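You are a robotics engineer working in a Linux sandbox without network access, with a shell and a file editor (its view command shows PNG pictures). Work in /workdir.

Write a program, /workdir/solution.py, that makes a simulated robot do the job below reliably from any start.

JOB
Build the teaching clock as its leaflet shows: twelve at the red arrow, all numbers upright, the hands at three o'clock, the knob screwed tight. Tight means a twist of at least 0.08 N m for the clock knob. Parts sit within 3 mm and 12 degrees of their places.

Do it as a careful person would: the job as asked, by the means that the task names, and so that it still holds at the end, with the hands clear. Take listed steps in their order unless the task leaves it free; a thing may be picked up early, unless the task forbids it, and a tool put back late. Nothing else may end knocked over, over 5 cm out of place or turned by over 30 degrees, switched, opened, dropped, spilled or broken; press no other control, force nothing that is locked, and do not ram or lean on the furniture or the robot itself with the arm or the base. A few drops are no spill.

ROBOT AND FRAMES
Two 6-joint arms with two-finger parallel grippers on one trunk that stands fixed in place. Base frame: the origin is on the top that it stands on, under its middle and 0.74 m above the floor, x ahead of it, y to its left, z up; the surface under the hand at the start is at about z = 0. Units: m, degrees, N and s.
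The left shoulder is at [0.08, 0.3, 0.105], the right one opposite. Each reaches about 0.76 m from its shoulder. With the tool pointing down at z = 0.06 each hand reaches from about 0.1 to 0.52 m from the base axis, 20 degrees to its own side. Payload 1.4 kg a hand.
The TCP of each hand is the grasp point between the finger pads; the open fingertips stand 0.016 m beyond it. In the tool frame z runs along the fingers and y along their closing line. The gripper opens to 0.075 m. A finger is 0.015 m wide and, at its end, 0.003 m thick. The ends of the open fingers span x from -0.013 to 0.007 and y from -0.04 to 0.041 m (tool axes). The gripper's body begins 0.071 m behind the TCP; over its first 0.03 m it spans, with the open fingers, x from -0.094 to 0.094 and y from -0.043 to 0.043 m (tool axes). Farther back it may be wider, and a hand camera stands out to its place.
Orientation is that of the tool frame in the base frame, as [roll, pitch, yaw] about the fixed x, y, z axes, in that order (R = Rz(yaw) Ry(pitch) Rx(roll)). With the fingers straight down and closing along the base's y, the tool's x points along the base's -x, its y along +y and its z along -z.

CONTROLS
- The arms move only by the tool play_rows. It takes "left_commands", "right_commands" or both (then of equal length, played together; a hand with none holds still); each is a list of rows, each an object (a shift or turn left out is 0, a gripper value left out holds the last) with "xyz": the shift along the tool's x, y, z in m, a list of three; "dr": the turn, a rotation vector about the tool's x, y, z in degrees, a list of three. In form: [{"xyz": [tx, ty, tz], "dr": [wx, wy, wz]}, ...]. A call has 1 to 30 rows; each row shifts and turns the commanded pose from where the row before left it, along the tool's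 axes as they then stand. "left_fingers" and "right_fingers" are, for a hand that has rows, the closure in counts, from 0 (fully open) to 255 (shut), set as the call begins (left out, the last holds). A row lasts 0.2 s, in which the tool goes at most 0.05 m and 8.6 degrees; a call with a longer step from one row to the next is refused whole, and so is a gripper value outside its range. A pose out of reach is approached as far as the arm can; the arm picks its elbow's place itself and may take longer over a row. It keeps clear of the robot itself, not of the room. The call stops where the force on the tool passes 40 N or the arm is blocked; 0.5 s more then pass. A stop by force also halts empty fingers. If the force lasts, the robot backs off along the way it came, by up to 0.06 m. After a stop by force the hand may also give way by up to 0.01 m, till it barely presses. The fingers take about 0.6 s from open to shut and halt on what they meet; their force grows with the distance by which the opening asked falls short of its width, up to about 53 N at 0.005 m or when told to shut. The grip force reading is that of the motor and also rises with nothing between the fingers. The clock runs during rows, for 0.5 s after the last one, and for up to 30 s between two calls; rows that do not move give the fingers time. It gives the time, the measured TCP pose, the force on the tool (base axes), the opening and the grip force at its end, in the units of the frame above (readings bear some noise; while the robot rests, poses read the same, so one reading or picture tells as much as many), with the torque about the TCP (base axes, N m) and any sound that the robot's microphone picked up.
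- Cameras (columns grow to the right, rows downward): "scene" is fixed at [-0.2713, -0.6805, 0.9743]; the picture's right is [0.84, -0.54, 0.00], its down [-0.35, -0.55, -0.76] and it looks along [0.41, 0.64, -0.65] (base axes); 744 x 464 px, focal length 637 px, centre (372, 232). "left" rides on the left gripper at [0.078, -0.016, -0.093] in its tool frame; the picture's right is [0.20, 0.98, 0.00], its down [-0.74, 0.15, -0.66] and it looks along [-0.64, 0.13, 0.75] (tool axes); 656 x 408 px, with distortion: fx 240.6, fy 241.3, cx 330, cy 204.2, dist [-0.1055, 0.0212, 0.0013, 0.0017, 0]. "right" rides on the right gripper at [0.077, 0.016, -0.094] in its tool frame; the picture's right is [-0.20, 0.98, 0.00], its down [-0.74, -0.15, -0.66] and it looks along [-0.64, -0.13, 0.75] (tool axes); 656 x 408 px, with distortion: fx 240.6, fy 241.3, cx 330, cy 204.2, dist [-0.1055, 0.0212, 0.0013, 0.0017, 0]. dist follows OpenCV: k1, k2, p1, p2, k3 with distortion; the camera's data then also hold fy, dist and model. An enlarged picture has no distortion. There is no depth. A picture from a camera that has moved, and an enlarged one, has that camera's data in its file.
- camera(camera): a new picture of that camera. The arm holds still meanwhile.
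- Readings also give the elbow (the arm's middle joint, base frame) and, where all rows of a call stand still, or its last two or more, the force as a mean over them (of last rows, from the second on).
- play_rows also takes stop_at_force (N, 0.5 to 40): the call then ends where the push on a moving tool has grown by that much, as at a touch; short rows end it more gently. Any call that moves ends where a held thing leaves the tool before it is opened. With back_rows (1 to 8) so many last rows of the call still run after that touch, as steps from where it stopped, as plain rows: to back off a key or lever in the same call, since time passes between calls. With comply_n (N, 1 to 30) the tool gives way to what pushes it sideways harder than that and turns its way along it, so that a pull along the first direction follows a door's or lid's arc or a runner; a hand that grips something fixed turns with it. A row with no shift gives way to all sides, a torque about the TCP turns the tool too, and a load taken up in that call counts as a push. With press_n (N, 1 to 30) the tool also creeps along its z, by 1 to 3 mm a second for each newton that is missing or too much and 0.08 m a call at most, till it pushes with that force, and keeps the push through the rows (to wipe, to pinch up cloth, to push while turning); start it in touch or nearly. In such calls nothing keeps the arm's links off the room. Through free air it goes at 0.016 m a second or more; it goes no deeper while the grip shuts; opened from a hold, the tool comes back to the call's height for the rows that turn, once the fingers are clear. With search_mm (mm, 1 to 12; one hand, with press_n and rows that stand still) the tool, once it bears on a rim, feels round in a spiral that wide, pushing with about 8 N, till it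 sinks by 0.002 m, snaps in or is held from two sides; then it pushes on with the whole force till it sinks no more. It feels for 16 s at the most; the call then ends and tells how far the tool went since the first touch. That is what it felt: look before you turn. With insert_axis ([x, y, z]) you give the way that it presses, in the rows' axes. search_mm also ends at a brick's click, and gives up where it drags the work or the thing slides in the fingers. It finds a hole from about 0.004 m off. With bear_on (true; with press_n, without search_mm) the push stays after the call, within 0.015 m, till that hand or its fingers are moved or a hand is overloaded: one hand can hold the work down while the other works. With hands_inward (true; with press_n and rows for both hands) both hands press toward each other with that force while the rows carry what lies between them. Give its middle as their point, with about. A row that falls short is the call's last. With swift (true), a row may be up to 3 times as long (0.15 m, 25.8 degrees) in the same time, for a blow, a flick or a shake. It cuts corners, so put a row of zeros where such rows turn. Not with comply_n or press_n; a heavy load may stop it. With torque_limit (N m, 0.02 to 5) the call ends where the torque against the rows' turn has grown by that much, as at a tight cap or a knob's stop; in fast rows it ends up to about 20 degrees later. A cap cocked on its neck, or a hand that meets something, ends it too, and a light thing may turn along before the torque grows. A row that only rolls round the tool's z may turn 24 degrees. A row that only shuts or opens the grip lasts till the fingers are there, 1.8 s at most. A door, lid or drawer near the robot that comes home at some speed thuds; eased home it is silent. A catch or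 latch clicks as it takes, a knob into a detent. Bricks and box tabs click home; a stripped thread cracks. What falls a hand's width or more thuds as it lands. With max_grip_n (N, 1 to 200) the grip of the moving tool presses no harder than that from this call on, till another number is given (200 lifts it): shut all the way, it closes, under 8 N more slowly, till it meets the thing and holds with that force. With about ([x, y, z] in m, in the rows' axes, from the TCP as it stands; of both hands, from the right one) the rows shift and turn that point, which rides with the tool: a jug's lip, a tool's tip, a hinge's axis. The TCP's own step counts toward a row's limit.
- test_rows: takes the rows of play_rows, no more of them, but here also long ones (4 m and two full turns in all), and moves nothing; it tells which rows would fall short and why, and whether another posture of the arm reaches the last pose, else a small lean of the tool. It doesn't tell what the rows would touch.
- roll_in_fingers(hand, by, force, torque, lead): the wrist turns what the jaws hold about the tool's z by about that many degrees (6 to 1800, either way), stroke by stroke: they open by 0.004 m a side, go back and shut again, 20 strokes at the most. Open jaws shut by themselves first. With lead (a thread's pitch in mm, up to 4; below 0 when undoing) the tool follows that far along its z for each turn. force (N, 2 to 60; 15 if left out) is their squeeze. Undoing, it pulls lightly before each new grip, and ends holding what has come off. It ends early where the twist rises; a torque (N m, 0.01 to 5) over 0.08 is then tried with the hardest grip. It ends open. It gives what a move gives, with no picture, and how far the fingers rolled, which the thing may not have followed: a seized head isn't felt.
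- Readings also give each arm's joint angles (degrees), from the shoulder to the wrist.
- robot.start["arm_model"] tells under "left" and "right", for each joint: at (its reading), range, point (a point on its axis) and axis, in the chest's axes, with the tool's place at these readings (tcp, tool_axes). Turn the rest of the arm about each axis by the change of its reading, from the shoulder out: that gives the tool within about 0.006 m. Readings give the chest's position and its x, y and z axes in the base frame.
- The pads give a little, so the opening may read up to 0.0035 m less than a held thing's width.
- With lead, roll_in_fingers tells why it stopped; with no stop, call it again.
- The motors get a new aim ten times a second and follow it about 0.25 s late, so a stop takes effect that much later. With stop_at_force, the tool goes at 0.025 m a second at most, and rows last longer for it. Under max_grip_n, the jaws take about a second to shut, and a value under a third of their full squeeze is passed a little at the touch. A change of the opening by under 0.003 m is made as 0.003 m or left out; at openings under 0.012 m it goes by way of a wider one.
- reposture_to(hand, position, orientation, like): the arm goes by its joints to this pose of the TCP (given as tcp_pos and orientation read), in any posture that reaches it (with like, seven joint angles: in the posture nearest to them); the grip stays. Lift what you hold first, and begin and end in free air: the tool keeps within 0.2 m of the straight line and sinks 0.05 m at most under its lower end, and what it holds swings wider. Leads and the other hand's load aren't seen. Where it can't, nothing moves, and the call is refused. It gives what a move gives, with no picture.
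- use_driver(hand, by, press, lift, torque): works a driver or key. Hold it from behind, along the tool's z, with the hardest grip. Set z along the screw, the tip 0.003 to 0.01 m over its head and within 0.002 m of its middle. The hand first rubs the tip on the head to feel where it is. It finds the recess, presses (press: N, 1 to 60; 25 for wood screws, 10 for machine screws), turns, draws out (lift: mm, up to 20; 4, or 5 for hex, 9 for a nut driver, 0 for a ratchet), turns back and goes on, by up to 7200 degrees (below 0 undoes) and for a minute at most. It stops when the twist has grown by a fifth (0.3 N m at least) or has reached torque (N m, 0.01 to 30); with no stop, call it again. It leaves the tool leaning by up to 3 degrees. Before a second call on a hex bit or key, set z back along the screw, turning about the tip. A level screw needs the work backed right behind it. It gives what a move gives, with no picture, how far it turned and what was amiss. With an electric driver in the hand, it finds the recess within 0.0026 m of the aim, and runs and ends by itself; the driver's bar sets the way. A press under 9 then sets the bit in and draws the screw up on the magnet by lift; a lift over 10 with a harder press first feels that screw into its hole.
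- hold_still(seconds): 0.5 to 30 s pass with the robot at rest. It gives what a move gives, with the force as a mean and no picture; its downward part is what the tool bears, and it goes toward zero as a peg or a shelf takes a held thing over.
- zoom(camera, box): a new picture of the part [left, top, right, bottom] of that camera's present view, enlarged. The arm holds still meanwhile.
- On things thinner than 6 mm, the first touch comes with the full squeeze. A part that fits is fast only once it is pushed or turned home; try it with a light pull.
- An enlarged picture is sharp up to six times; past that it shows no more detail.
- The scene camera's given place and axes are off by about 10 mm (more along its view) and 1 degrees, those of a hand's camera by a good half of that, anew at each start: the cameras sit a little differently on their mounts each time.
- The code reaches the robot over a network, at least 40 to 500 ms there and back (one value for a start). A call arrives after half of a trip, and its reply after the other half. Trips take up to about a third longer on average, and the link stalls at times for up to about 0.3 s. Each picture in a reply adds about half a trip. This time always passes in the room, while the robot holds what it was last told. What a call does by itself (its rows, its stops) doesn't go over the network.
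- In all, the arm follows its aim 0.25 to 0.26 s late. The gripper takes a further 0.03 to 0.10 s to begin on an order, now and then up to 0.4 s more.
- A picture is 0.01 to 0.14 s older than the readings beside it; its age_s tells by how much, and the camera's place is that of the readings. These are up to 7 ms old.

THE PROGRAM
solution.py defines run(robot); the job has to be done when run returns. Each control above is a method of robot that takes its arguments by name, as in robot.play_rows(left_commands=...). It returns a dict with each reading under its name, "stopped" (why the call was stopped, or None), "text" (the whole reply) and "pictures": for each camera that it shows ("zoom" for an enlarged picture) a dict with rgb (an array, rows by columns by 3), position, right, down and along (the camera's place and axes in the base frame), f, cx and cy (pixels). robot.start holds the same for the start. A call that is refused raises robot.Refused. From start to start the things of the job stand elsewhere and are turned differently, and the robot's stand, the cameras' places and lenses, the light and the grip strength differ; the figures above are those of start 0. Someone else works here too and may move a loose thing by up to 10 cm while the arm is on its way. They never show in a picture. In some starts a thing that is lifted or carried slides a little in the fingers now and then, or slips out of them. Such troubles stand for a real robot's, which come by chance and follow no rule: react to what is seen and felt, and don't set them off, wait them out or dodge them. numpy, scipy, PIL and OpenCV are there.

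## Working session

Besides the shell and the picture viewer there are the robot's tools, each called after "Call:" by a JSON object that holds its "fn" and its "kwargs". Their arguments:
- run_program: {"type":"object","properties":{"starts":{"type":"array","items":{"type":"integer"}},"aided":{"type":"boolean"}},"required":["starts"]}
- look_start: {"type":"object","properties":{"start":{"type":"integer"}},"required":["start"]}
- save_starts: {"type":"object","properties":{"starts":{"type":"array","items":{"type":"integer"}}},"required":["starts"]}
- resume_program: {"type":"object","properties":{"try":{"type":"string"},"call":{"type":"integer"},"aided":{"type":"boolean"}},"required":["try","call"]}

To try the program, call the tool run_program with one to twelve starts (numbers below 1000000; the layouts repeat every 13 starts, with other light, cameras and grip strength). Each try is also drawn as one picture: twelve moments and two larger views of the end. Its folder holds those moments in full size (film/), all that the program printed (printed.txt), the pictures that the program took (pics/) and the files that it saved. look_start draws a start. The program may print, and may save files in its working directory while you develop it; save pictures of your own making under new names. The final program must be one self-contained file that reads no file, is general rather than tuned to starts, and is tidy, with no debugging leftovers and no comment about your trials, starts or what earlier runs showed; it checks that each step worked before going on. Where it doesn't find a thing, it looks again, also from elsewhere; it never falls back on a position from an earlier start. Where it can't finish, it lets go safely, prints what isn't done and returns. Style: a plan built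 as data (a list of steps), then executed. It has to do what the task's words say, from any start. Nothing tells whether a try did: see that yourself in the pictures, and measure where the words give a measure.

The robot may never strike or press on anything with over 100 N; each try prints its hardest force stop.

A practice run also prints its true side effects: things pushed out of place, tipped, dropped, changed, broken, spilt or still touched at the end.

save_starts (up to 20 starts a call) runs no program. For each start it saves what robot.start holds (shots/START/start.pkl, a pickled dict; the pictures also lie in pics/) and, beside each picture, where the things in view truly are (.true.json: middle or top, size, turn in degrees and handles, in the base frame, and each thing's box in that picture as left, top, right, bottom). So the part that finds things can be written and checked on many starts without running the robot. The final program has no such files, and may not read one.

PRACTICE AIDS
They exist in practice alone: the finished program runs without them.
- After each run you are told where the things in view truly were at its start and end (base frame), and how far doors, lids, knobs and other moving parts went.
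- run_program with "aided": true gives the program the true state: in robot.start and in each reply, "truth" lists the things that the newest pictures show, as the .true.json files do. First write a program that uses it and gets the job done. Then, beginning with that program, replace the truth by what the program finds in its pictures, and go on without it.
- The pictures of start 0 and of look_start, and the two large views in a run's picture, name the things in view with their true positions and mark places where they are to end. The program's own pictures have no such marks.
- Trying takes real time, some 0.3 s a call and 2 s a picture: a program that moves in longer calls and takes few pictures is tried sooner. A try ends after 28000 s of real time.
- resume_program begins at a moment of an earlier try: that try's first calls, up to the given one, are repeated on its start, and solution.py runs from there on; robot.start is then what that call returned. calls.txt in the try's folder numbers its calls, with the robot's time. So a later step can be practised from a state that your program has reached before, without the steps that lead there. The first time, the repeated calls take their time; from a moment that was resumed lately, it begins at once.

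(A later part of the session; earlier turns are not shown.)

View /workdir/runs/036_start47/film.png

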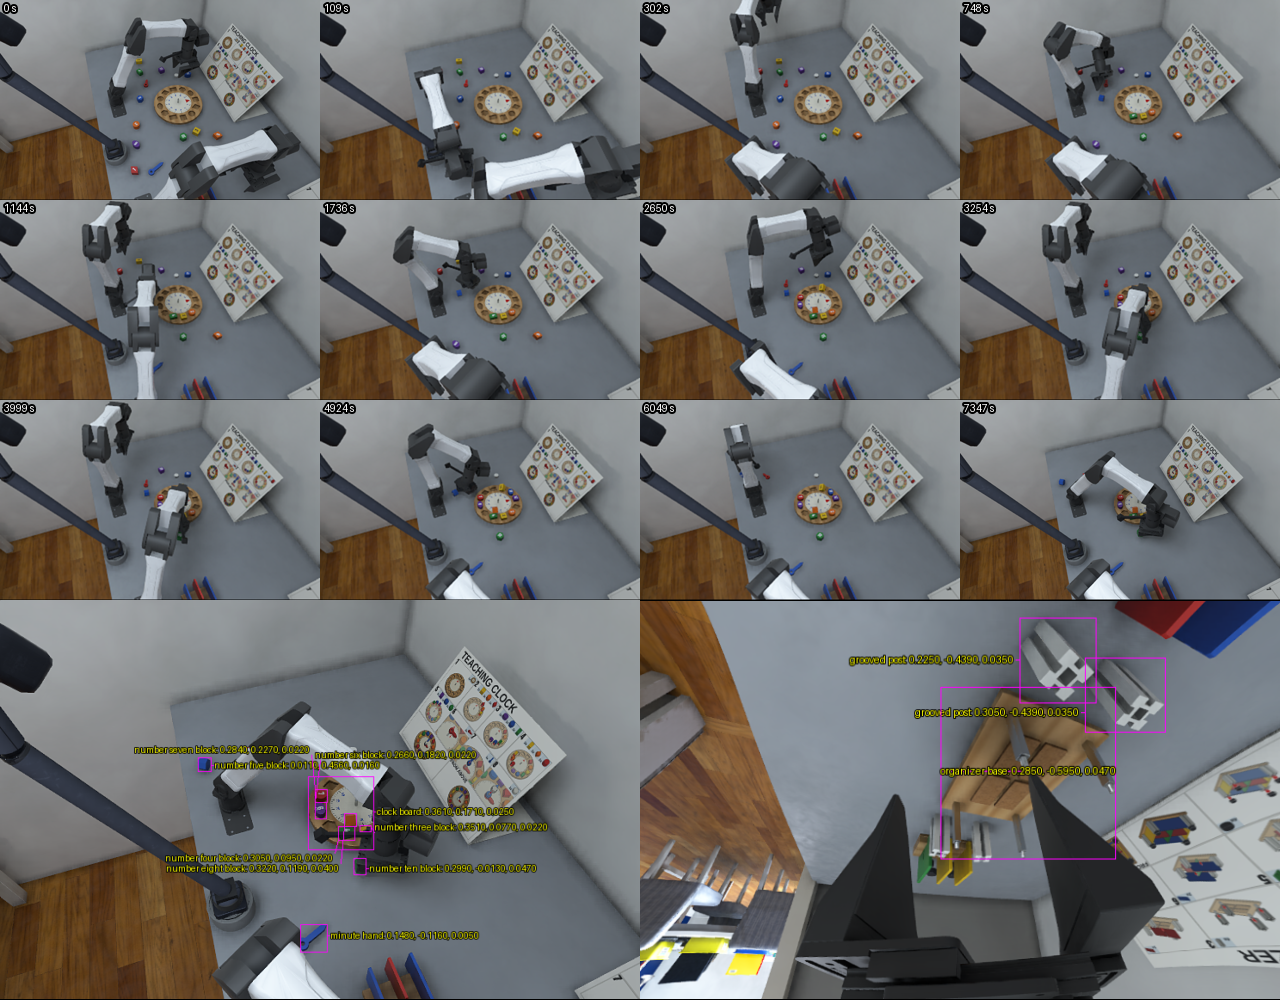

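```bash
cd /workdir && wc -l src/*.py && cat src/50_room.py src/80_job.py src/90_plan.py
```

```text
   155 src/10_geometry.py
    67 src/15_body.py
    62 src/20_kit.py
    62 src/21_numerals.py
   281 src/30_vision.py
    82 src/32_fingers.py
   145 src/34_parts.py
   107 src/40_calibration.py
   159 src/50_room.py
   302 src/55_finding.py
   246 src/60_hand.py
    99 src/65_planner.py
   120 src/70_grips.py
   197 src/80_job.py
   241 src/82_survey.py
   483 src/85_skills.py
    59 src/90_plan.py
  2867 total


# ---------------------------------------------------------------------------
# What the arms have to keep clear of
# ---------------------------------------------------------------------------

FACES = 24
MAP_CELL, MAP_SPAN = 0.01, np.array([(-0.4, -1.0), (1.1, 1.1)])
MAP = np.stack(np.meshgrid(*[np.arange(a, b, MAP_CELL) for a, b in MAP_SPAN.T], indexing="ij"), -1)
LOWEST, TALLEST = 0.04, 0.28  # of the things that the room's map holds, walls aside
LEAFLET_SLOPE = 2.0


def cell_of(points):
    cells = np.clip((points[..., :2] - MAP_SPAN[0]) / MAP_CELL + 0.5, 0, np.array(MAP.shape[:2]) - 1).astype(int)
    return cells[..., 0], cells[..., 1]


def solid(corners, normals):
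    """Planes that enclose the corners and face along the normals."""
    normals = np.resize(normals, (FACES + 1, 3))
    return lift(normals, -(corners @ normals.T).max(0))


def standing_solid(corners):
    """The upright prism round these corners."""
    outline = corners[cv2.convexHull(np.float32(1e3 * corners[:, :2]), returnPoints=False)[:, 0], :2]
    normals = edge_normals(outline)
    longest = np.argsort(-norm(outline - np.roll(outline, -1, 0)))[:8]
    around = heading(np.arange(FACES - 8) * 2 * np.pi / (FACES - 8))
    return solid(corners, np.vstack([(0, 0, 1), lift(around, 0), lift(normals[longest], 0)]))


def board_solids(board):
    rim = lift(heading(np.arange(FACES) * 2 * np.pi / FACES), 0)
    return [solid(apply(board, prism(ellipse(radius, radius), 0, top)), np.vstack([(0, 0, 1), rim]))
            for radius, top in ((BOARD_RADIUS, BOARD_TOP), (0.004, POST_TOP))]


def solid_gaps(spheres, solids):
    if not len(solids):
        return np.ones(spheres.shape[:-1])
    planes = np.vstack(solids)
    depth = spheres[..., :3] @ planes[:, :3].T + planes[:, 3]
    return depth.reshape(spheres.shape[:-1] + (len(solids), FACES + 1)).max(-1).min(-1) - spheres[..., 3]


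def large_patches(mask, share):
    labels, _ = ndimage.label(cv2.morphologyEx(np.uint8(mask), cv2.MORPH_OPEN, np.ones((3, 3), np.uint8)))
    sizes = np.bincount(labels.ravel())
    sizes[0] = 0
    return (sizes > share * mask.size)[labels]


def bare_table(view):
    """Where the picture shows the table, which is a colder grey than walls and paper."""
    smooth = cv2.GaussianBlur(view.rgb, (0, 0), 1.5)
    warm, green = np.moveaxis(tint(smooth) @ np.array([(0.857, -0.515), (0.515, 0.857)]), -1, 0)
    dull = (view.hidden == 0) & (abs(green) < 0.025) & (smooth.mean(-1) > 0.45 * TABLE_GREY)
    cold = warm[dull & (abs(warm) < 0.012)]
    usual = np.clip(np.median(cold), -0.006, 0.003) if cold.size else 0.0
    return dull & (warm < usual + 0.011) & (warm > usual - 0.025)


def open_ground(view, bare):
    """The bare table, with the small things that lie on it and, from afar, the floor."""
    labels, _ = ndimage.label(~bare & (view.hidden == 0))
    ground = bare.copy()
    for index, window in enumerate(ndimage.find_objects(labels), 1):
        ends = np.array([(w.start, w.stop) for w in window[::-1]]).T
        if np.ptp(ends, axis=0).max() < 0.1 * view.scale(view.ground(ends.mean(0), 0)):
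            ground[window] |= labels[window] == index
    if view.pose[2, 3] > 0.7:
        floor = large_patches(likeness(tint(view.rgb), "orange") + woodness(view.rgb) > 0.8, 0.03)
        ground |= cv2.dilate(np.uint8(floor), np.ones((9, 9), np.uint8)) > view.hidden
        return large_patches(ground, 0.005)
    return large_patches(ground, 0.06)


class Room:
    """How high things can stand at most: no higher than the lowest ray that passed on to open ground."""

    def __init__(self, bodies):
        """bodies are balls within which the room is known to be free."""
        self.views = []
        self.focus = None  # the place of the board, which the leaflet faces
        from_feet = (norm(MAP[..., None, :] - FEET_BALLS[:, :2]) - FEET_BALLS[:, 3]).min(-1)
        under = norm(MAP[..., None, :] - bodies[:, :2]) < bodies[:, 3]
        self.cleared = from_feet < 0.01
        self.known = self.cleared | under.any(-1)
        self.ceiling = np.where(under, bodies[:, 2] - bodies[:, 3], TALLEST).min(-1).clip(LOWEST, TALLEST)
        self.ceiling[from_feet < 0.07] = 2 * LOWEST
        self.redraw()

    def redraw(self):
        self.seen, self.height, self.table = self.known.copy(), self.ceiling.copy(), np.zeros(MAP.shape[:2], bool)
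        self.distance = None
        for view in self.views:
            view.camera.place(view)
            self.carve(view)

    def take(self, view):
        view.bare = bare_table(view)
        view.inset = cv2.distanceTransform(np.uint8(open_ground(view, view.bare)), cv2.DIST_L2, 3)
        self.views.append(view)
        self.carve(view)

    def carve(self, view):
        def is_open(z):
            local = apply(inv(view.pose), lift(MAP, z))
            uv = view.pixels(local)
            wide = view.read(uv, view.inset) > view.camera.doubt * view.f
            return wide & view.inside(uv) & (local[..., 2] > 0.03) & (view.rays(uv)[..., 2] < -0.25)

        seen = is_open(0.0)
        self.seen |= seen
        self.table |= seen & (view.read(view.project(lift(MAP, 0.0)), np.uint8(view.bare)) > 0)
        self.height[seen] = 0.0
        for z in np.arange(LOWEST, TALLEST, 0.02):
            self.height[is_open(z) & (self.height > z)] = z
        self.distance = None

    def clear(self, point, radius):
        """Notes that nothing tall stands near that point."""
        near = norm(MAP - point[:2]) < radius
        if (near & ~self.cleared & (self.height > LOWEST)).any():
            self.distance = None
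        self.cleared |= near

    @property
    def indoors(self):
        """The walls lie outside the hull of all ground that is known."""
        cells = np.argwhere(self.seen | self.cleared)[:, ::-1].astype(np.int32)
        return cv2.fillConvexPoly(np.zeros(MAP.shape[:2], np.uint8), cv2.convexHull(cells), 1) > 0

    @property
    def inland(self):
        """The table, but for its edges and the surroundings of large things."""
        return ndimage.distance_transform_edt(ndimage.binary_closing(self.table, iterations=3)) > 0.05 / MAP_CELL

    def leaning(self, tops):
        """The heights if all tall things round the board lean back from it as the leaflet does."""
        if self.focus is None:
            return tops
        x, y = np.moveaxis(self.focus - MAP, -1, 0)
        limit = np.full(tops.shape, TALLEST)
        for inward in [heading(np.arctan2(y, x) + aside * RAD) for aside in (-30, 0, 30)]:
            for depth in np.arange(12, 0, -1) * MAP_CELL:
                near = (tops[cell_of(MAP + depth * inward)] == 0) & (limit > LEAFLET_SLOPE * depth)
                limit[near] = LEAFLET_SLOPE * depth
        return np.where((tops > TALLEST / 2) & (np.hypot(x, y) < 0.5), np.minimum(tops, limit), tops)

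    def gaps(self, spheres, leaning=False):
        if self.distance is None:
            tops, levels = self.height * (self.height > LOWEST) * ~self.cleared, np.arange(0, 0.4, MAP_CELL) + 0.001
            self.distance = [ndimage.distance_transform_edt(levels > np.where(self.indoors, heights, np.inf)[..., None])
                             for heights in (tops, self.leaning(tops))]
        cells = np.moveaxis(spheres[..., :3] - (*MAP_SPAN[0], 0), -1, 0) / MAP_CELL
        return MAP_CELL * ndimage.map_coordinates(self.distance[leaning], cells, order=1, mode="nearest") - spheres[..., 3]


# ---------------------------------------------------------------------------
# The work place: what is known of it, and moving about in it
# ---------------------------------------------------------------------------

def cube(centre, half):
    return centre + prism(box(half, half), -half / 2, half / 2)


class Workshop:
    def __init__(self, robot):
        self.robot = robot
        self.random = np.random.default_rng(0)
        self.calibration = Calibration()
        self.hands = [Hand(robot, side, self.calibration) for side in SIDES]
        self.scene = SceneCamera(robot, self.calibration)
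        arms = [part for hand in self.hands for part in hand.body(hand.q)[:2]]
        self.room = Room(np.vstack([*arms, MAST_BALLS, lift(self.scene.eye[:3, 3], 0.05)]))
        self.board_known = False
        self.loose = {}  # the poses of the parts that lie about
        self.last_seen = {}  # where parts got lost
        self.strangers = []  # colours and places of small things that were not recognised
        self.seated = []
        self.shunned = []  # postures in which something went wrong

    @property
    def board(self):
        return self.calibration.board

    def other(self, hand):
        return self.hands[hand is self.hands[0]]

    def places(self):
        return {**self.loose, **{shape: self.board @ shape.seat for shape in self.seated}}

    def loads(self):
        return [hand.load[0] for hand in self.hands if hand.load]

    def lose(self, shape, point):
        self.last_seen[shape] = np.array(point[:2])
        self.loose.pop(shape, None)
        if shape in self.seated:
            self.seated.remove(shape)

    def solids(self, without=()):
        found = board_solids(self.board) if self.board_known else []
        found += [standing_solid(apply(T, piece)) for shape, T in self.places().items() if shape not in without
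                  for piece in shape.pieces]
        return found + [standing_solid(point + prism(ellipse(0.018, 0.018, 8), -0.012, 0.013))
                        for colour, point in self.strangers if colour != "grey"]

    def space(self, hand, opening=None, without=(), load=None):
        spheres = placed(load[1], load_balls(load[0])) if load else np.zeros((0, 4))
        return Space(hand, self.other(hand), self.room, self.solids(without), opening, spheres)

    def travel(self, hand, q, opening=None, onward=None):
        """Takes the arm to the posture q; the way on from there to the posture onward has to be open too."""
        space = self.space(hand, max(hand.opening, opening or 0), load=hand.load)
        corners = space.path(hand.q, q, self.random)
        ends = np.array([q] if onward is None else [q, onward])
        if corners is not None and space.gaps(ends)[:, 1].min() < 0.03 and not hand.accepts([*corners, *ends[1:]]):
            corners = None
        stopped = "no free way" if corners is None else hand.follow(corners, opening=opening)
        for _ in range(2):
            if not stopped and norm(hand.pose[:3, 3] - hand.real(q)[:3, 3]) > 0.01:
                stopped = "something holds it back" if _ else hand.follow([hand.q, q])
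        if stopped:
            self.shunned.append((hand.name, ends[-1]))
            raise Trouble(f"the {hand.name} arm does not get there: {stopped}")

    def park(self, hand, avoid=None):
        """Folds the arm up, turned away from the other one if there is room, and clear of the balls avoid."""
        def clearance(q):
            return 1.0 if avoid is None else gaps(np.concatenate(hand.body(q)[:2], -2)[..., 2:, :], avoid).min(-1)

        if hand.parked and clearance(hand.q) > 0.06:
            return
        q = RAD * np.array([(turret, *folded, 90, 0) for turret in (-60, -45, -30, -15, 0, 15)
                            for folded in ((-12, 105, 75), (-22, 90, 80), (-22, 70, 80), (10, 60, 80))])
        gap = np.minimum(self.space(hand, load=hand.load).gaps(q)[:, :2].min(1), np.minimum(clearance(q) - 0.025, 0.045))
        best = q[np.argmax(gap - 0.0006 * np.arange(len(q)) - 0.01 * shun_cost(hand, q, self.shunned))]
        if abs(hand.q - best).max() > 5 * RAD:
            self.travel(hand, best)
        hand.parked = True

    def go(self, hand, q, opening=None, onward=None):
        """Travels, with the other arm out of the way."""
        ends = [q] if onward is None else [q, onward]
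        self.park(self.other(hand), np.vstack([part for end in ends for part in hand.body(end)[:2]]))
        self.travel(hand, q, opening, onward)

    def cover(self, view):
        """Marks everything in the view that the robot covers as hidden."""
        view.hide_balls(MAST_BALLS)
        for hand in self.hands:
            arm, grip, tool = hand.body(hand.q)
            view.hide_balls(np.vstack([arm, foot_balls(hand.name)]))
            if hand is view.camera:
                for piece in finger_pieces(hand.opening):
                    view.hide(apply(tool, piece))
                view.hide_balls(grip[len(CAMERA_BALLS):HAND_BULK - 4])
            else:
                view.hide_balls(grip)
        view.hidden = cv2.dilate(view.hidden, np.ones((5, 5), np.uint8))
        return view

    def snap(self, camera, points=None):
        return self.cover(camera.snap(points))

    def look(self, camera):
        """A whole picture, which also adds to the map of the room."""
        view = self.snap(camera)
        self.room.take(view)
        return view

    def without(self, view, shapes):
        """The view with these parts, where they are thought to be, marked as hidden too."""
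        masked = copy.copy(view)
        masked.hidden, masked.slope_maps = view.hidden.copy(), {}
        places = self.places()
        places.update({hand.load[0]: hand.pose @ hand.load[1] for hand in self.hands if hand.load})
        for shape in shapes:
            for piece in shape.pieces if shape in places else []:
                masked.hide(apply(places[shape], piece + 0.001 * unit(piece - piece.mean(0))))
        return masked

    def random_postures(self, hand, turret, count):
        """Postures in which the hand is off the table and points downward, with the poses of its camera."""
        low, high = (turret - 0.9, -0.6, 0.6, 0.0, 0.8, -1.9), (turret + 0.9, 1.3, 2.5, 1.47, 2.35, 1.9)
        q = self.random.uniform(low, high, (count, 6))
        tool = hand.real(q)
        keep = usable(q) & (tool[:, 2, 2] < -0.5) & (tool[:, 2, 3] > 0.1)
        return q[keep], tool[keep] @ inv(hand.grip)

    def best_free(self, hand, q, cost):
        """Those of the cheaper postures that are free, the best first, with their costs."""
        cost = cost + shun_cost(hand, q, self.shunned)
        order = np.argsort(cost)[:600]
        order = order[self.space(hand, FULL_OPENING, load=hand.load).is_free(q[order], 1.2)] if len(order) else order
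        return q[order], cost[order]

    def viewpoints(self, hand, points, distance):
        """Free postures from which the hand's camera sees the points from about that far."""
        middle = points.mean(0)
        q, eye = self.random_postures(hand, hand.turret_toward(middle), 16000)
        local = np.einsum("nij,pj->npi", inv(eye), lift(points, 1.0))[..., :3]
        ray = middle - eye[:, :3, 3]
        centre = local.mean(1)
        cost = 3 * abs(np.log(norm(ray) / distance)) + 6 * (1 + unit(ray)[:, 2]) \
            + 4 * np.maximum(centre[:, 1] / norm(centre) + 0.2, 0) + 3 * (1 - hand.in_sight(local, 0.03).mean(1))
        shown = hand.in_sight(centre, 0.1)
        return self.best_free(hand, q[shown], cost[shown])

    def watch(self, points, distance):
        """Brings the better placed hand to where it sees the points, and gives that hand."""
        options = [(cost[0] + hand.parked, hand, q[0]) for hand in self.hands
                   for q, cost in [self.viewpoints(hand, points, distance)] if len(q) and hand.calibrated]
        if not options:
            raise Trouble("no hand can look there")
        _, hand, q = min(options, key=lambda option: option[0])
        self.go(hand, q, None if hand.load else FULL_OPENING)
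        return hand

    def scout(self, wanted):
        """Brings a hand to where it overlooks most of the wanted ground, and gives that hand."""
        cells = self.random.choice(wanted.size, 150, p=wanted.ravel() / wanted.sum())
        points = lift(MAP.reshape(-1, 2)[cells], 0.0)
        options = []
        for hand in self.hands:
            q, eye = self.random_postures(hand, hand.turret_toward(points[0]), 4000)
            ray = points - eye[:, None, :3, 3]
            local = ray @ eye[:, :3, :3]
            shown = hand.in_sight(local, 0.08) & (local[..., 1] < -0.12 * local[..., 2]) & (norm(ray) < 0.6)
            q, cost = self.best_free(hand, q, -(shown * np.clip(-unit(ray)[..., 2] - 0.35, 0, 0.4)).mean(1))
            options += [(cost[0] * (0.8 if hand.parked else 1), hand, q[0])] if len(q) else []
        if not options:
            raise Trouble("no hand can look round")
        _, hand, q = min(options, key=lambda option: option[0])
        self.go(hand, q, None if hand.load else FULL_OPENING)
        return hand

    def lookouts(self, wanted, count):
        """Pictures of the wanted ground: by a hand that is out already, from afar, then by scouting."""
        cameras = [hand for hand in self.hands if not hand.parked] + [self.scene]
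        for number in range(count):
            if number < len(cameras):
                camera = cameras[number]
                for hand in self.hands if camera is self.scene else []:
                    self.park(hand)
            else:
                camera = self.scout(wanted * np.where(self.room.table, 1, np.where(self.room.seen, 0.02, 0.4)))
            view = self.look(camera)
            yield view
            local = apply(inv(view.pose), lift(MAP, 0.0))
            shown = view.visible(view.pixels(local)) & (local[..., 2] > 0.03) & (norm(local) < view.f / 300)
            wanted = wanted * np.where(shown, 0.25 if camera is self.scene else 0.08, 1)


# ---------------------------------------------------------------------------
# The plan
# ---------------------------------------------------------------------------

class Step(NamedTuple):
    title: str
    action: Callable
    arguments: tuple = ()
    needs: tuple = ()  # titles of steps that must have worked
    tries: int = 3


def seating(shape, needs):
    return Step(f"put the {shape.name} in its place", Builder.seat, (shape,), needs, tries=8)


def make_plan(builder):
    wake = Step("lift the arms", Builder.wake)
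    board = Step("find the board", Builder.find_board, needs=(wake.title,))
    ready = (board.title,)
    cameras = [Step(f"set the {hand.name} camera by the board", Builder.calibrate, (hand,), ready) for hand in builder.hands]
    parts = Step("look for the parts", Builder.search, (SHAPES, 6), ready)
    blocks = [seating(shape, ready) for shape in BLOCKS]
    check = Step("check the blocks", Builder.check, needs=ready)
    gather = [Step(f"bring the {shape.name} within reach", Builder.bring_near, (shape,), ready)
              for shape in (MINUTE_HAND, KNOB)]
    hour = seating(HOUR_HAND, ready)
    minute = seating(MINUTE_HAND, (hour.title,))
    knob = seating(KNOB, (minute.title,))
    tight = Step("screw the knob tight", Builder.tighten, needs=(knob.title,))
    time = Step("set the hands to three o'clock", Builder.set_pointers, needs=(tight.title,))
    clear = Step("take the hands clear", Builder.withdraw)
    return [wake, board, *cameras, parts, *blocks, check, *blocks, *gather, hour, minute, knob, tight, time, clear]


def attempt(builder, step):
    """Tries a step as often as it allows; gives what went wrong last, or None."""
    builder.shunned.clear()
    for _ in range(step.tries):
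        try:
            builder.recover()
            step.action(builder, *step.arguments)
            return None
        except (Trouble, builder.robot.Refused, np.linalg.LinAlgError) as error:
            trouble = str(error)
    return trouble


def run(robot):
    builder = Builder(robot)
    troubles = {}
    for step in make_plan(builder):
        blocked = [title for title in step.needs if troubles[title]]
        troubles[step.title] = f"could not {blocked[0]}" if blocked else attempt(builder, step)
    for title, trouble in troubles.items():
        if trouble:
            print(f"Not done: {title} ({trouble})")
```

```bash
cd /workdir && cat src/82_survey.py
```

```text
# ---------------------------------------------------------------------------
# Finding out where things are
# ---------------------------------------------------------------------------

def around(point, spread):
    """Weights on the map that fall off with the distance from the point."""
    return np.exp(-(norm(MAP - point[:2]) / spread) ** 4) + 1e-6


def is_home(shape, offset):
    """Whether a part at that offset from its seat is in its pocket, or on the post."""
    if offset is None:
        return False
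    miss = step_of(offset)
    if shape in BLOCKS:
        return norm(miss[:2]) < 0.0025 and miss[2] < 0.0025 and norm(miss[3:]) < 8 * RAD
    return norm(miss[:2]) < 0.004 and miss[2] < (0.007 if shape is KNOB else 0.003)


class Surveyor(Workshop):
    def wake(self):
        """Takes a first look from where the cameras are, then lifts the arms and folds them up."""
        if not self.room.views:
            views = {camera: [self.snap(camera)] for camera in [self.scene, *self.hands]}
            for hand in self.hands:
                stopped = hand.follow([hand.q, hand.q - (0, 30 * RAD, 0, 0, 0, 0)], 0.8)
                if stopped:
                    raise Trouble(f"the {hand.name} arm was stopped: {stopped}")
            table = self.room.table.copy()
            for camera, taken in views.items():
                taken.append(self.snap(camera))
                camera.balance = white_balance(taken, table)
                for view in taken:
                    view.rgb *= camera.balance
                    self.room.take(view)
                if camera is self.scene:
                    table = ndimage.binary_erosion(self.room.table, iterations=2)
        for hand in self.hands:
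            self.park(hand)

    def fit_board(self, view, guess, reach):
        reaches = [r for r in (0.025, 0.015, 0.01, 0.006, 0.004, 0.002, 0.001, 0.0007) if r <= reach]
        empty = [number for number, shape in enumerate(BLOCKS, 1) if shape not in self.seated]
        T = inv(view.pose) @ guess
        prior = near_pose(T, 0.01 + reach, 2 * RAD + 2 * reach)
        fit = fit_pose(self.without(view, SHAPES), board_model(empty), T, reaches, prior)
        return fit if fit and fit.support > 0.55 and fit.count > 40 else None

    def see_board(self, view, guesses=()):
        """Locates the board in the view and learns from it; gives its fit, or None."""
        fit = self.fit_board(view, self.board, 0.004) if self.board_known else None
        if not fit:
            guesses = [*guesses, *spot_board(view)] + [self.board] * self.board_known
            fits = [self.fit_board(view, guess, 0.025) for guess in guesses]
            fits = [self.fit_board(view, view.pose @ rough.pose @ flat(0, 0, hours * np.pi / 6), 0.002)
                    for rough in fits if rough for hours in range(12)]
            fit = max(filter(None, fits), key=lambda found: found.support, default=None)
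        if fit:
            camera = view.camera
            if not self.board_known:
                self.calibration.restart_board(view.pose @ fit.pose)
            if not self.calibration.take(lambda state: camera.anchor_pose(view, state), fit, camera.grip):
                return None
            self.board_known = True
            camera.place(view)
            self.room.focus = self.board[:2, 3]
            self.room.clear(self.board[:3, 3], BOARD_RADIUS + 0.01)
        return fit

    def find_board(self):
        wanted = around(self.board[:3, 3], 0.2) if self.board_known else around(np.array([0.35, 0.1]), 0.45)
        for view in self.lookouts(wanted, 8):
            for guess in spot_board(view):
                if view.camera in self.hands and not self.learn_fingers(view.camera):
                    continue
                if self.see_board(self.snap(view.camera, cube(guess[:3, 3], 0.14)), [guess]):
                    return
        raise Trouble("the board is not found")

    def learn_fingers(self, hand):
        """Finds out, once, where the fingers are in front of the hand's camera."""
        if not hand.fingers_known:
            view = hand.snap(apply(hand.pose, prism(box(0.03, 0.065), -0.03, 0.03)))
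            fit = find_fingers(view, inv(hand.mount), hand.opening)
            if fit and fit.support > 0.68:
                hand.grip, hand.fingers_known = fit.pose, True
        return hand.fingers_known

    def calibrate(self, hand):
        """Looks at the board from several sides, to learn where the hand truly is."""
        visited, good = [], 0
        for distance in (0.3, 0.25, 0.2, 0.17, 0.2, 0.25, 0.3, 0.2):
            q, cost = self.viewpoints(hand, apply(self.board, lift(ellipse(0.09, 0.09, 8), BOARD_TOP)), distance)
            for earlier in visited:
                cost = cost + 2.5 * np.exp(-(norm((q - earlier) * (1, 1, 1, 1.5, 1.5, 0.6)) / 0.7) ** 2)
            if len(q):
                self.go(hand, q[cost.argmin()], FULL_OPENING)
                visited.append(hand.q)
                good += bool(self.learn_fingers(hand) and self.see_board(self.snap(hand, cube(self.board[:3, 3], 0.13))))
                if good >= 2 and not hand.calibrated:
                    hand.calibrated = True
                    self.scene.calibrated = self.calibration.knows_scene()
                    self.room.redraw()
                if good in (1, 2, 3):
                    self.look(hand)
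            if good == 5:
                break
        if not hand.calibrated:
            self.find_board()
            raise Trouble(f"the {hand.name} camera does not see the board")
        self.room.redraw()

    def level_at(self, point):
        return BOARD_TOP if norm(point[:2] - self.board[:2, 3]) < BOARD_RADIUS else 0.0

    def note(self, shape, T):
        """Notes a part's pose, and forgets what else was thought to be there."""
        point = apply(T, shape.middle)
        for other, pose in list(self.loose.items()):
            if other is not shape and norm(apply(pose, other.middle) - point) < 0.017:
                self.lose(other, point)
        self.strangers = [(colour, place) for colour, place in self.strangers if norm(place - point) > 0.025]
        self.loose[shape] = T
        self.room.clear(point, shape.radius + 0.025)

    def unexplained(self, view, bare, colours):
        """Patches of paint on the table or the board that belong to no part whose place is known."""
        masked = self.without(view, self.seated + self.loads())
        masked.hide(apply(self.board, lift(grown(ARROW, 0.002), DIAL_TOP)))
        for blob in find_blobs(masked, colours):
            known = [view.project(apply(T, shape.middle)) for shape, T in self.loose.items() if shape.colour == blob.colour]
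            if any(norm(uv - blob.uv.mean(0)) < 0.018 * blob.scale for uv in known):
                continue
            ring = blob.uv.mean(0) + heading(np.arange(24) * 15 * RAD) * (0.5 * blob.length + 0.012) * blob.scale
            ring = ring[view.visible(ring)]
            if self.level_at(blob.middle) or (len(ring) > 5 and view.read(ring, bare).mean() > 0.3):
                yield blob

    def identify(self, view, colours, enlarge=True):
        """Recognises the parts in the view that are not accounted for."""
        bare = np.float32(bare_table(view))
        self.strangers = [(colour, place) for colour, place in self.strangers
                          if view.read(view.project(place + 0.006 * np.eye(3)), bare).min() < 1
                          or not view.visible(view.project(place)) or view.scale(place) < 0]
        for blob in list(self.unexplained(view, bare, colours)):
            free = [shape for shape in SHAPES if shape.colour == blob.colour and shape not in self.seated + self.loads()]
            if not free or norm(blob.middle - self.board[:3, 3]) > 0.65:
                continue
            close, patch = view, blob
            if enlarge and blob.shown > 0.6:
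                close = self.snap(view.camera, cube(blob.middle, 0.02 + 0.6 * blob.length))
                patches = find_blobs(self.without(close, self.seated), [blob.colour])
                patch = min(patches, key=lambda other: norm(other.middle - blob.middle), default=None)
            if not patch:
                continue
            lost = [shape for shape in self.last_seen if shape not in self.loose]
            fallen = lost if norm(blob.middle[:2] - self.board[:2, 3]) < BOARD_RADIUS + 0.04 else []
            best = patch.shown > 0.6 and recognise(close, patch, free, self.level_at(blob.middle), fallen)
            plain_sight = patch.shown > 0.95 or not enlarge
            if best and (best[0] > SURE or best[1] in lost or (best[1] not in self.loose and plain_sight)):
                self.note(best[1], close.pose @ best[2].pose)
            elif all(norm(place - blob.middle) > 0.025 for _, place in self.strangers):
                self.strangers.append((blob.colour, blob.middle))

    def search(self, shapes, count):
        """Looks round, and more closely at strangers, until these parts are found or the lookouts are spent."""
        def missing():
            return [shape for shape in shapes if shape not in self.loose and shape not in self.seated]

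        wanted = 0.1 * around(self.board[:3, 3], 0.48)
        for shape in missing():
            wanted = wanted + (around(self.last_seen[shape], 0.13) if shape in self.last_seen else 0)
        lookouts, visited = self.lookouts(wanted, count), []
        for number in range(2 * count):
            if not missing():
                return
            leads = [place for colour, place in self.strangers if any(shape.colour == colour for shape in missing())
                     and all(norm(place - earlier) > 0.03 for earlier in visited)]
            if leads and (number >= 3 or len(shapes) == 1):
                visited.append(max(leads, key=lambda place: wanted[cell_of(place)]))
                view = self.look(self.watch(cube(visited[-1], 0.03), 0.22))
            else:
                view = next(lookouts, None)
            if view:
                self.identify(view, sorted({shape.colour for shape in SHAPES if shape not in self.loose}))

    def see_part(self, view, shape):
        """Locates a loose part in the view, near where it was; tells whether that worked."""
        point = apply(self.loose[shape], shape.middle)
        others = self.without(view, self.loads() + [s for s in SHAPES if s is not shape and s.colour == shape.colour])
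        fit = track(others, shape, self.loose[shape], 0.008)
        fit = fit and best_turn(others, shape, fit)
        if fit and fit.support > (0.6 if shape is KNOB else 0.8):
            self.note(shape, view.pose @ fit.pose)
        else:
            self.lose(shape, point)
            self.identify(view, [shape.colour], enlarge=False)
        return shape in self.loose

    def see_load(self, view, hand, sunk=0.0, fresh=False):
        """Locates the part between the fingers, whose lowest sunk metres may be hidden."""
        shape, held = hand.load
        others = self.without(view, [s for s in self.seated if s.colour == shape.colour and s in BLOCKS])
        fit = track_held(others if shape in POINTERS else view, shape, hand.grip, held, sunk, fresh)
        if fit:
            hand.load = shape, inv(hand.grip) @ fit.pose
        return fit

    def see_seated(self, view, shape, board):
        """The pose of a part in the frame of its seat, or None if it is not seen near there."""
        seat = board.pose @ shape.seat
        above = SHAPES[SHAPES.index(shape) + 1:] if shape in POINTERS else []
        others = self.without(view, [s for s in self.seated if s is not shape and (s.colour == shape.colour or s in above)])
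        fit = track_in_pocket(others, shape, seat) if shape in BLOCKS else track_on_post(others, shape, seat)
        return inv(seat) @ fit.pose if fit else None

    def sight_board(self, hand, points):
        """A picture of the points by that hand, with the board's fit in it."""
        view = self.snap(hand, points)
        board = self.see_board(view)
        if not board:
            self.find_board()
            raise Trouble("the board was not seen where it had been")
        return view, board

    def sight_seated(self, shapes, hand=None):
        """How these parts sit, by that hand from where it is and, while there is doubt, from elsewhere."""
        found, votes = dict.fromkeys(shapes), dict.fromkeys(shapes, 0)
        for distance in (None, 0.17, 0.22, 0.14, 0.19):
            left = [shape for shape in shapes if votes[shape] in (0, -1)]
            if left and (distance or hand):
                points = np.vstack([cube((self.board @ shape.seat)[:3, 3], shape.radius + 0.035) for shape in left])
                view, board = self.sight_board(self.watch(points, distance) if distance else hand, points)
                for shape in left:
                    offset = self.see_seated(view, shape, board)
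                    if offset is not None:
                        found[shape] = offset
                        votes[shape] += 1 if is_home(shape, offset) else -1
        return found
```

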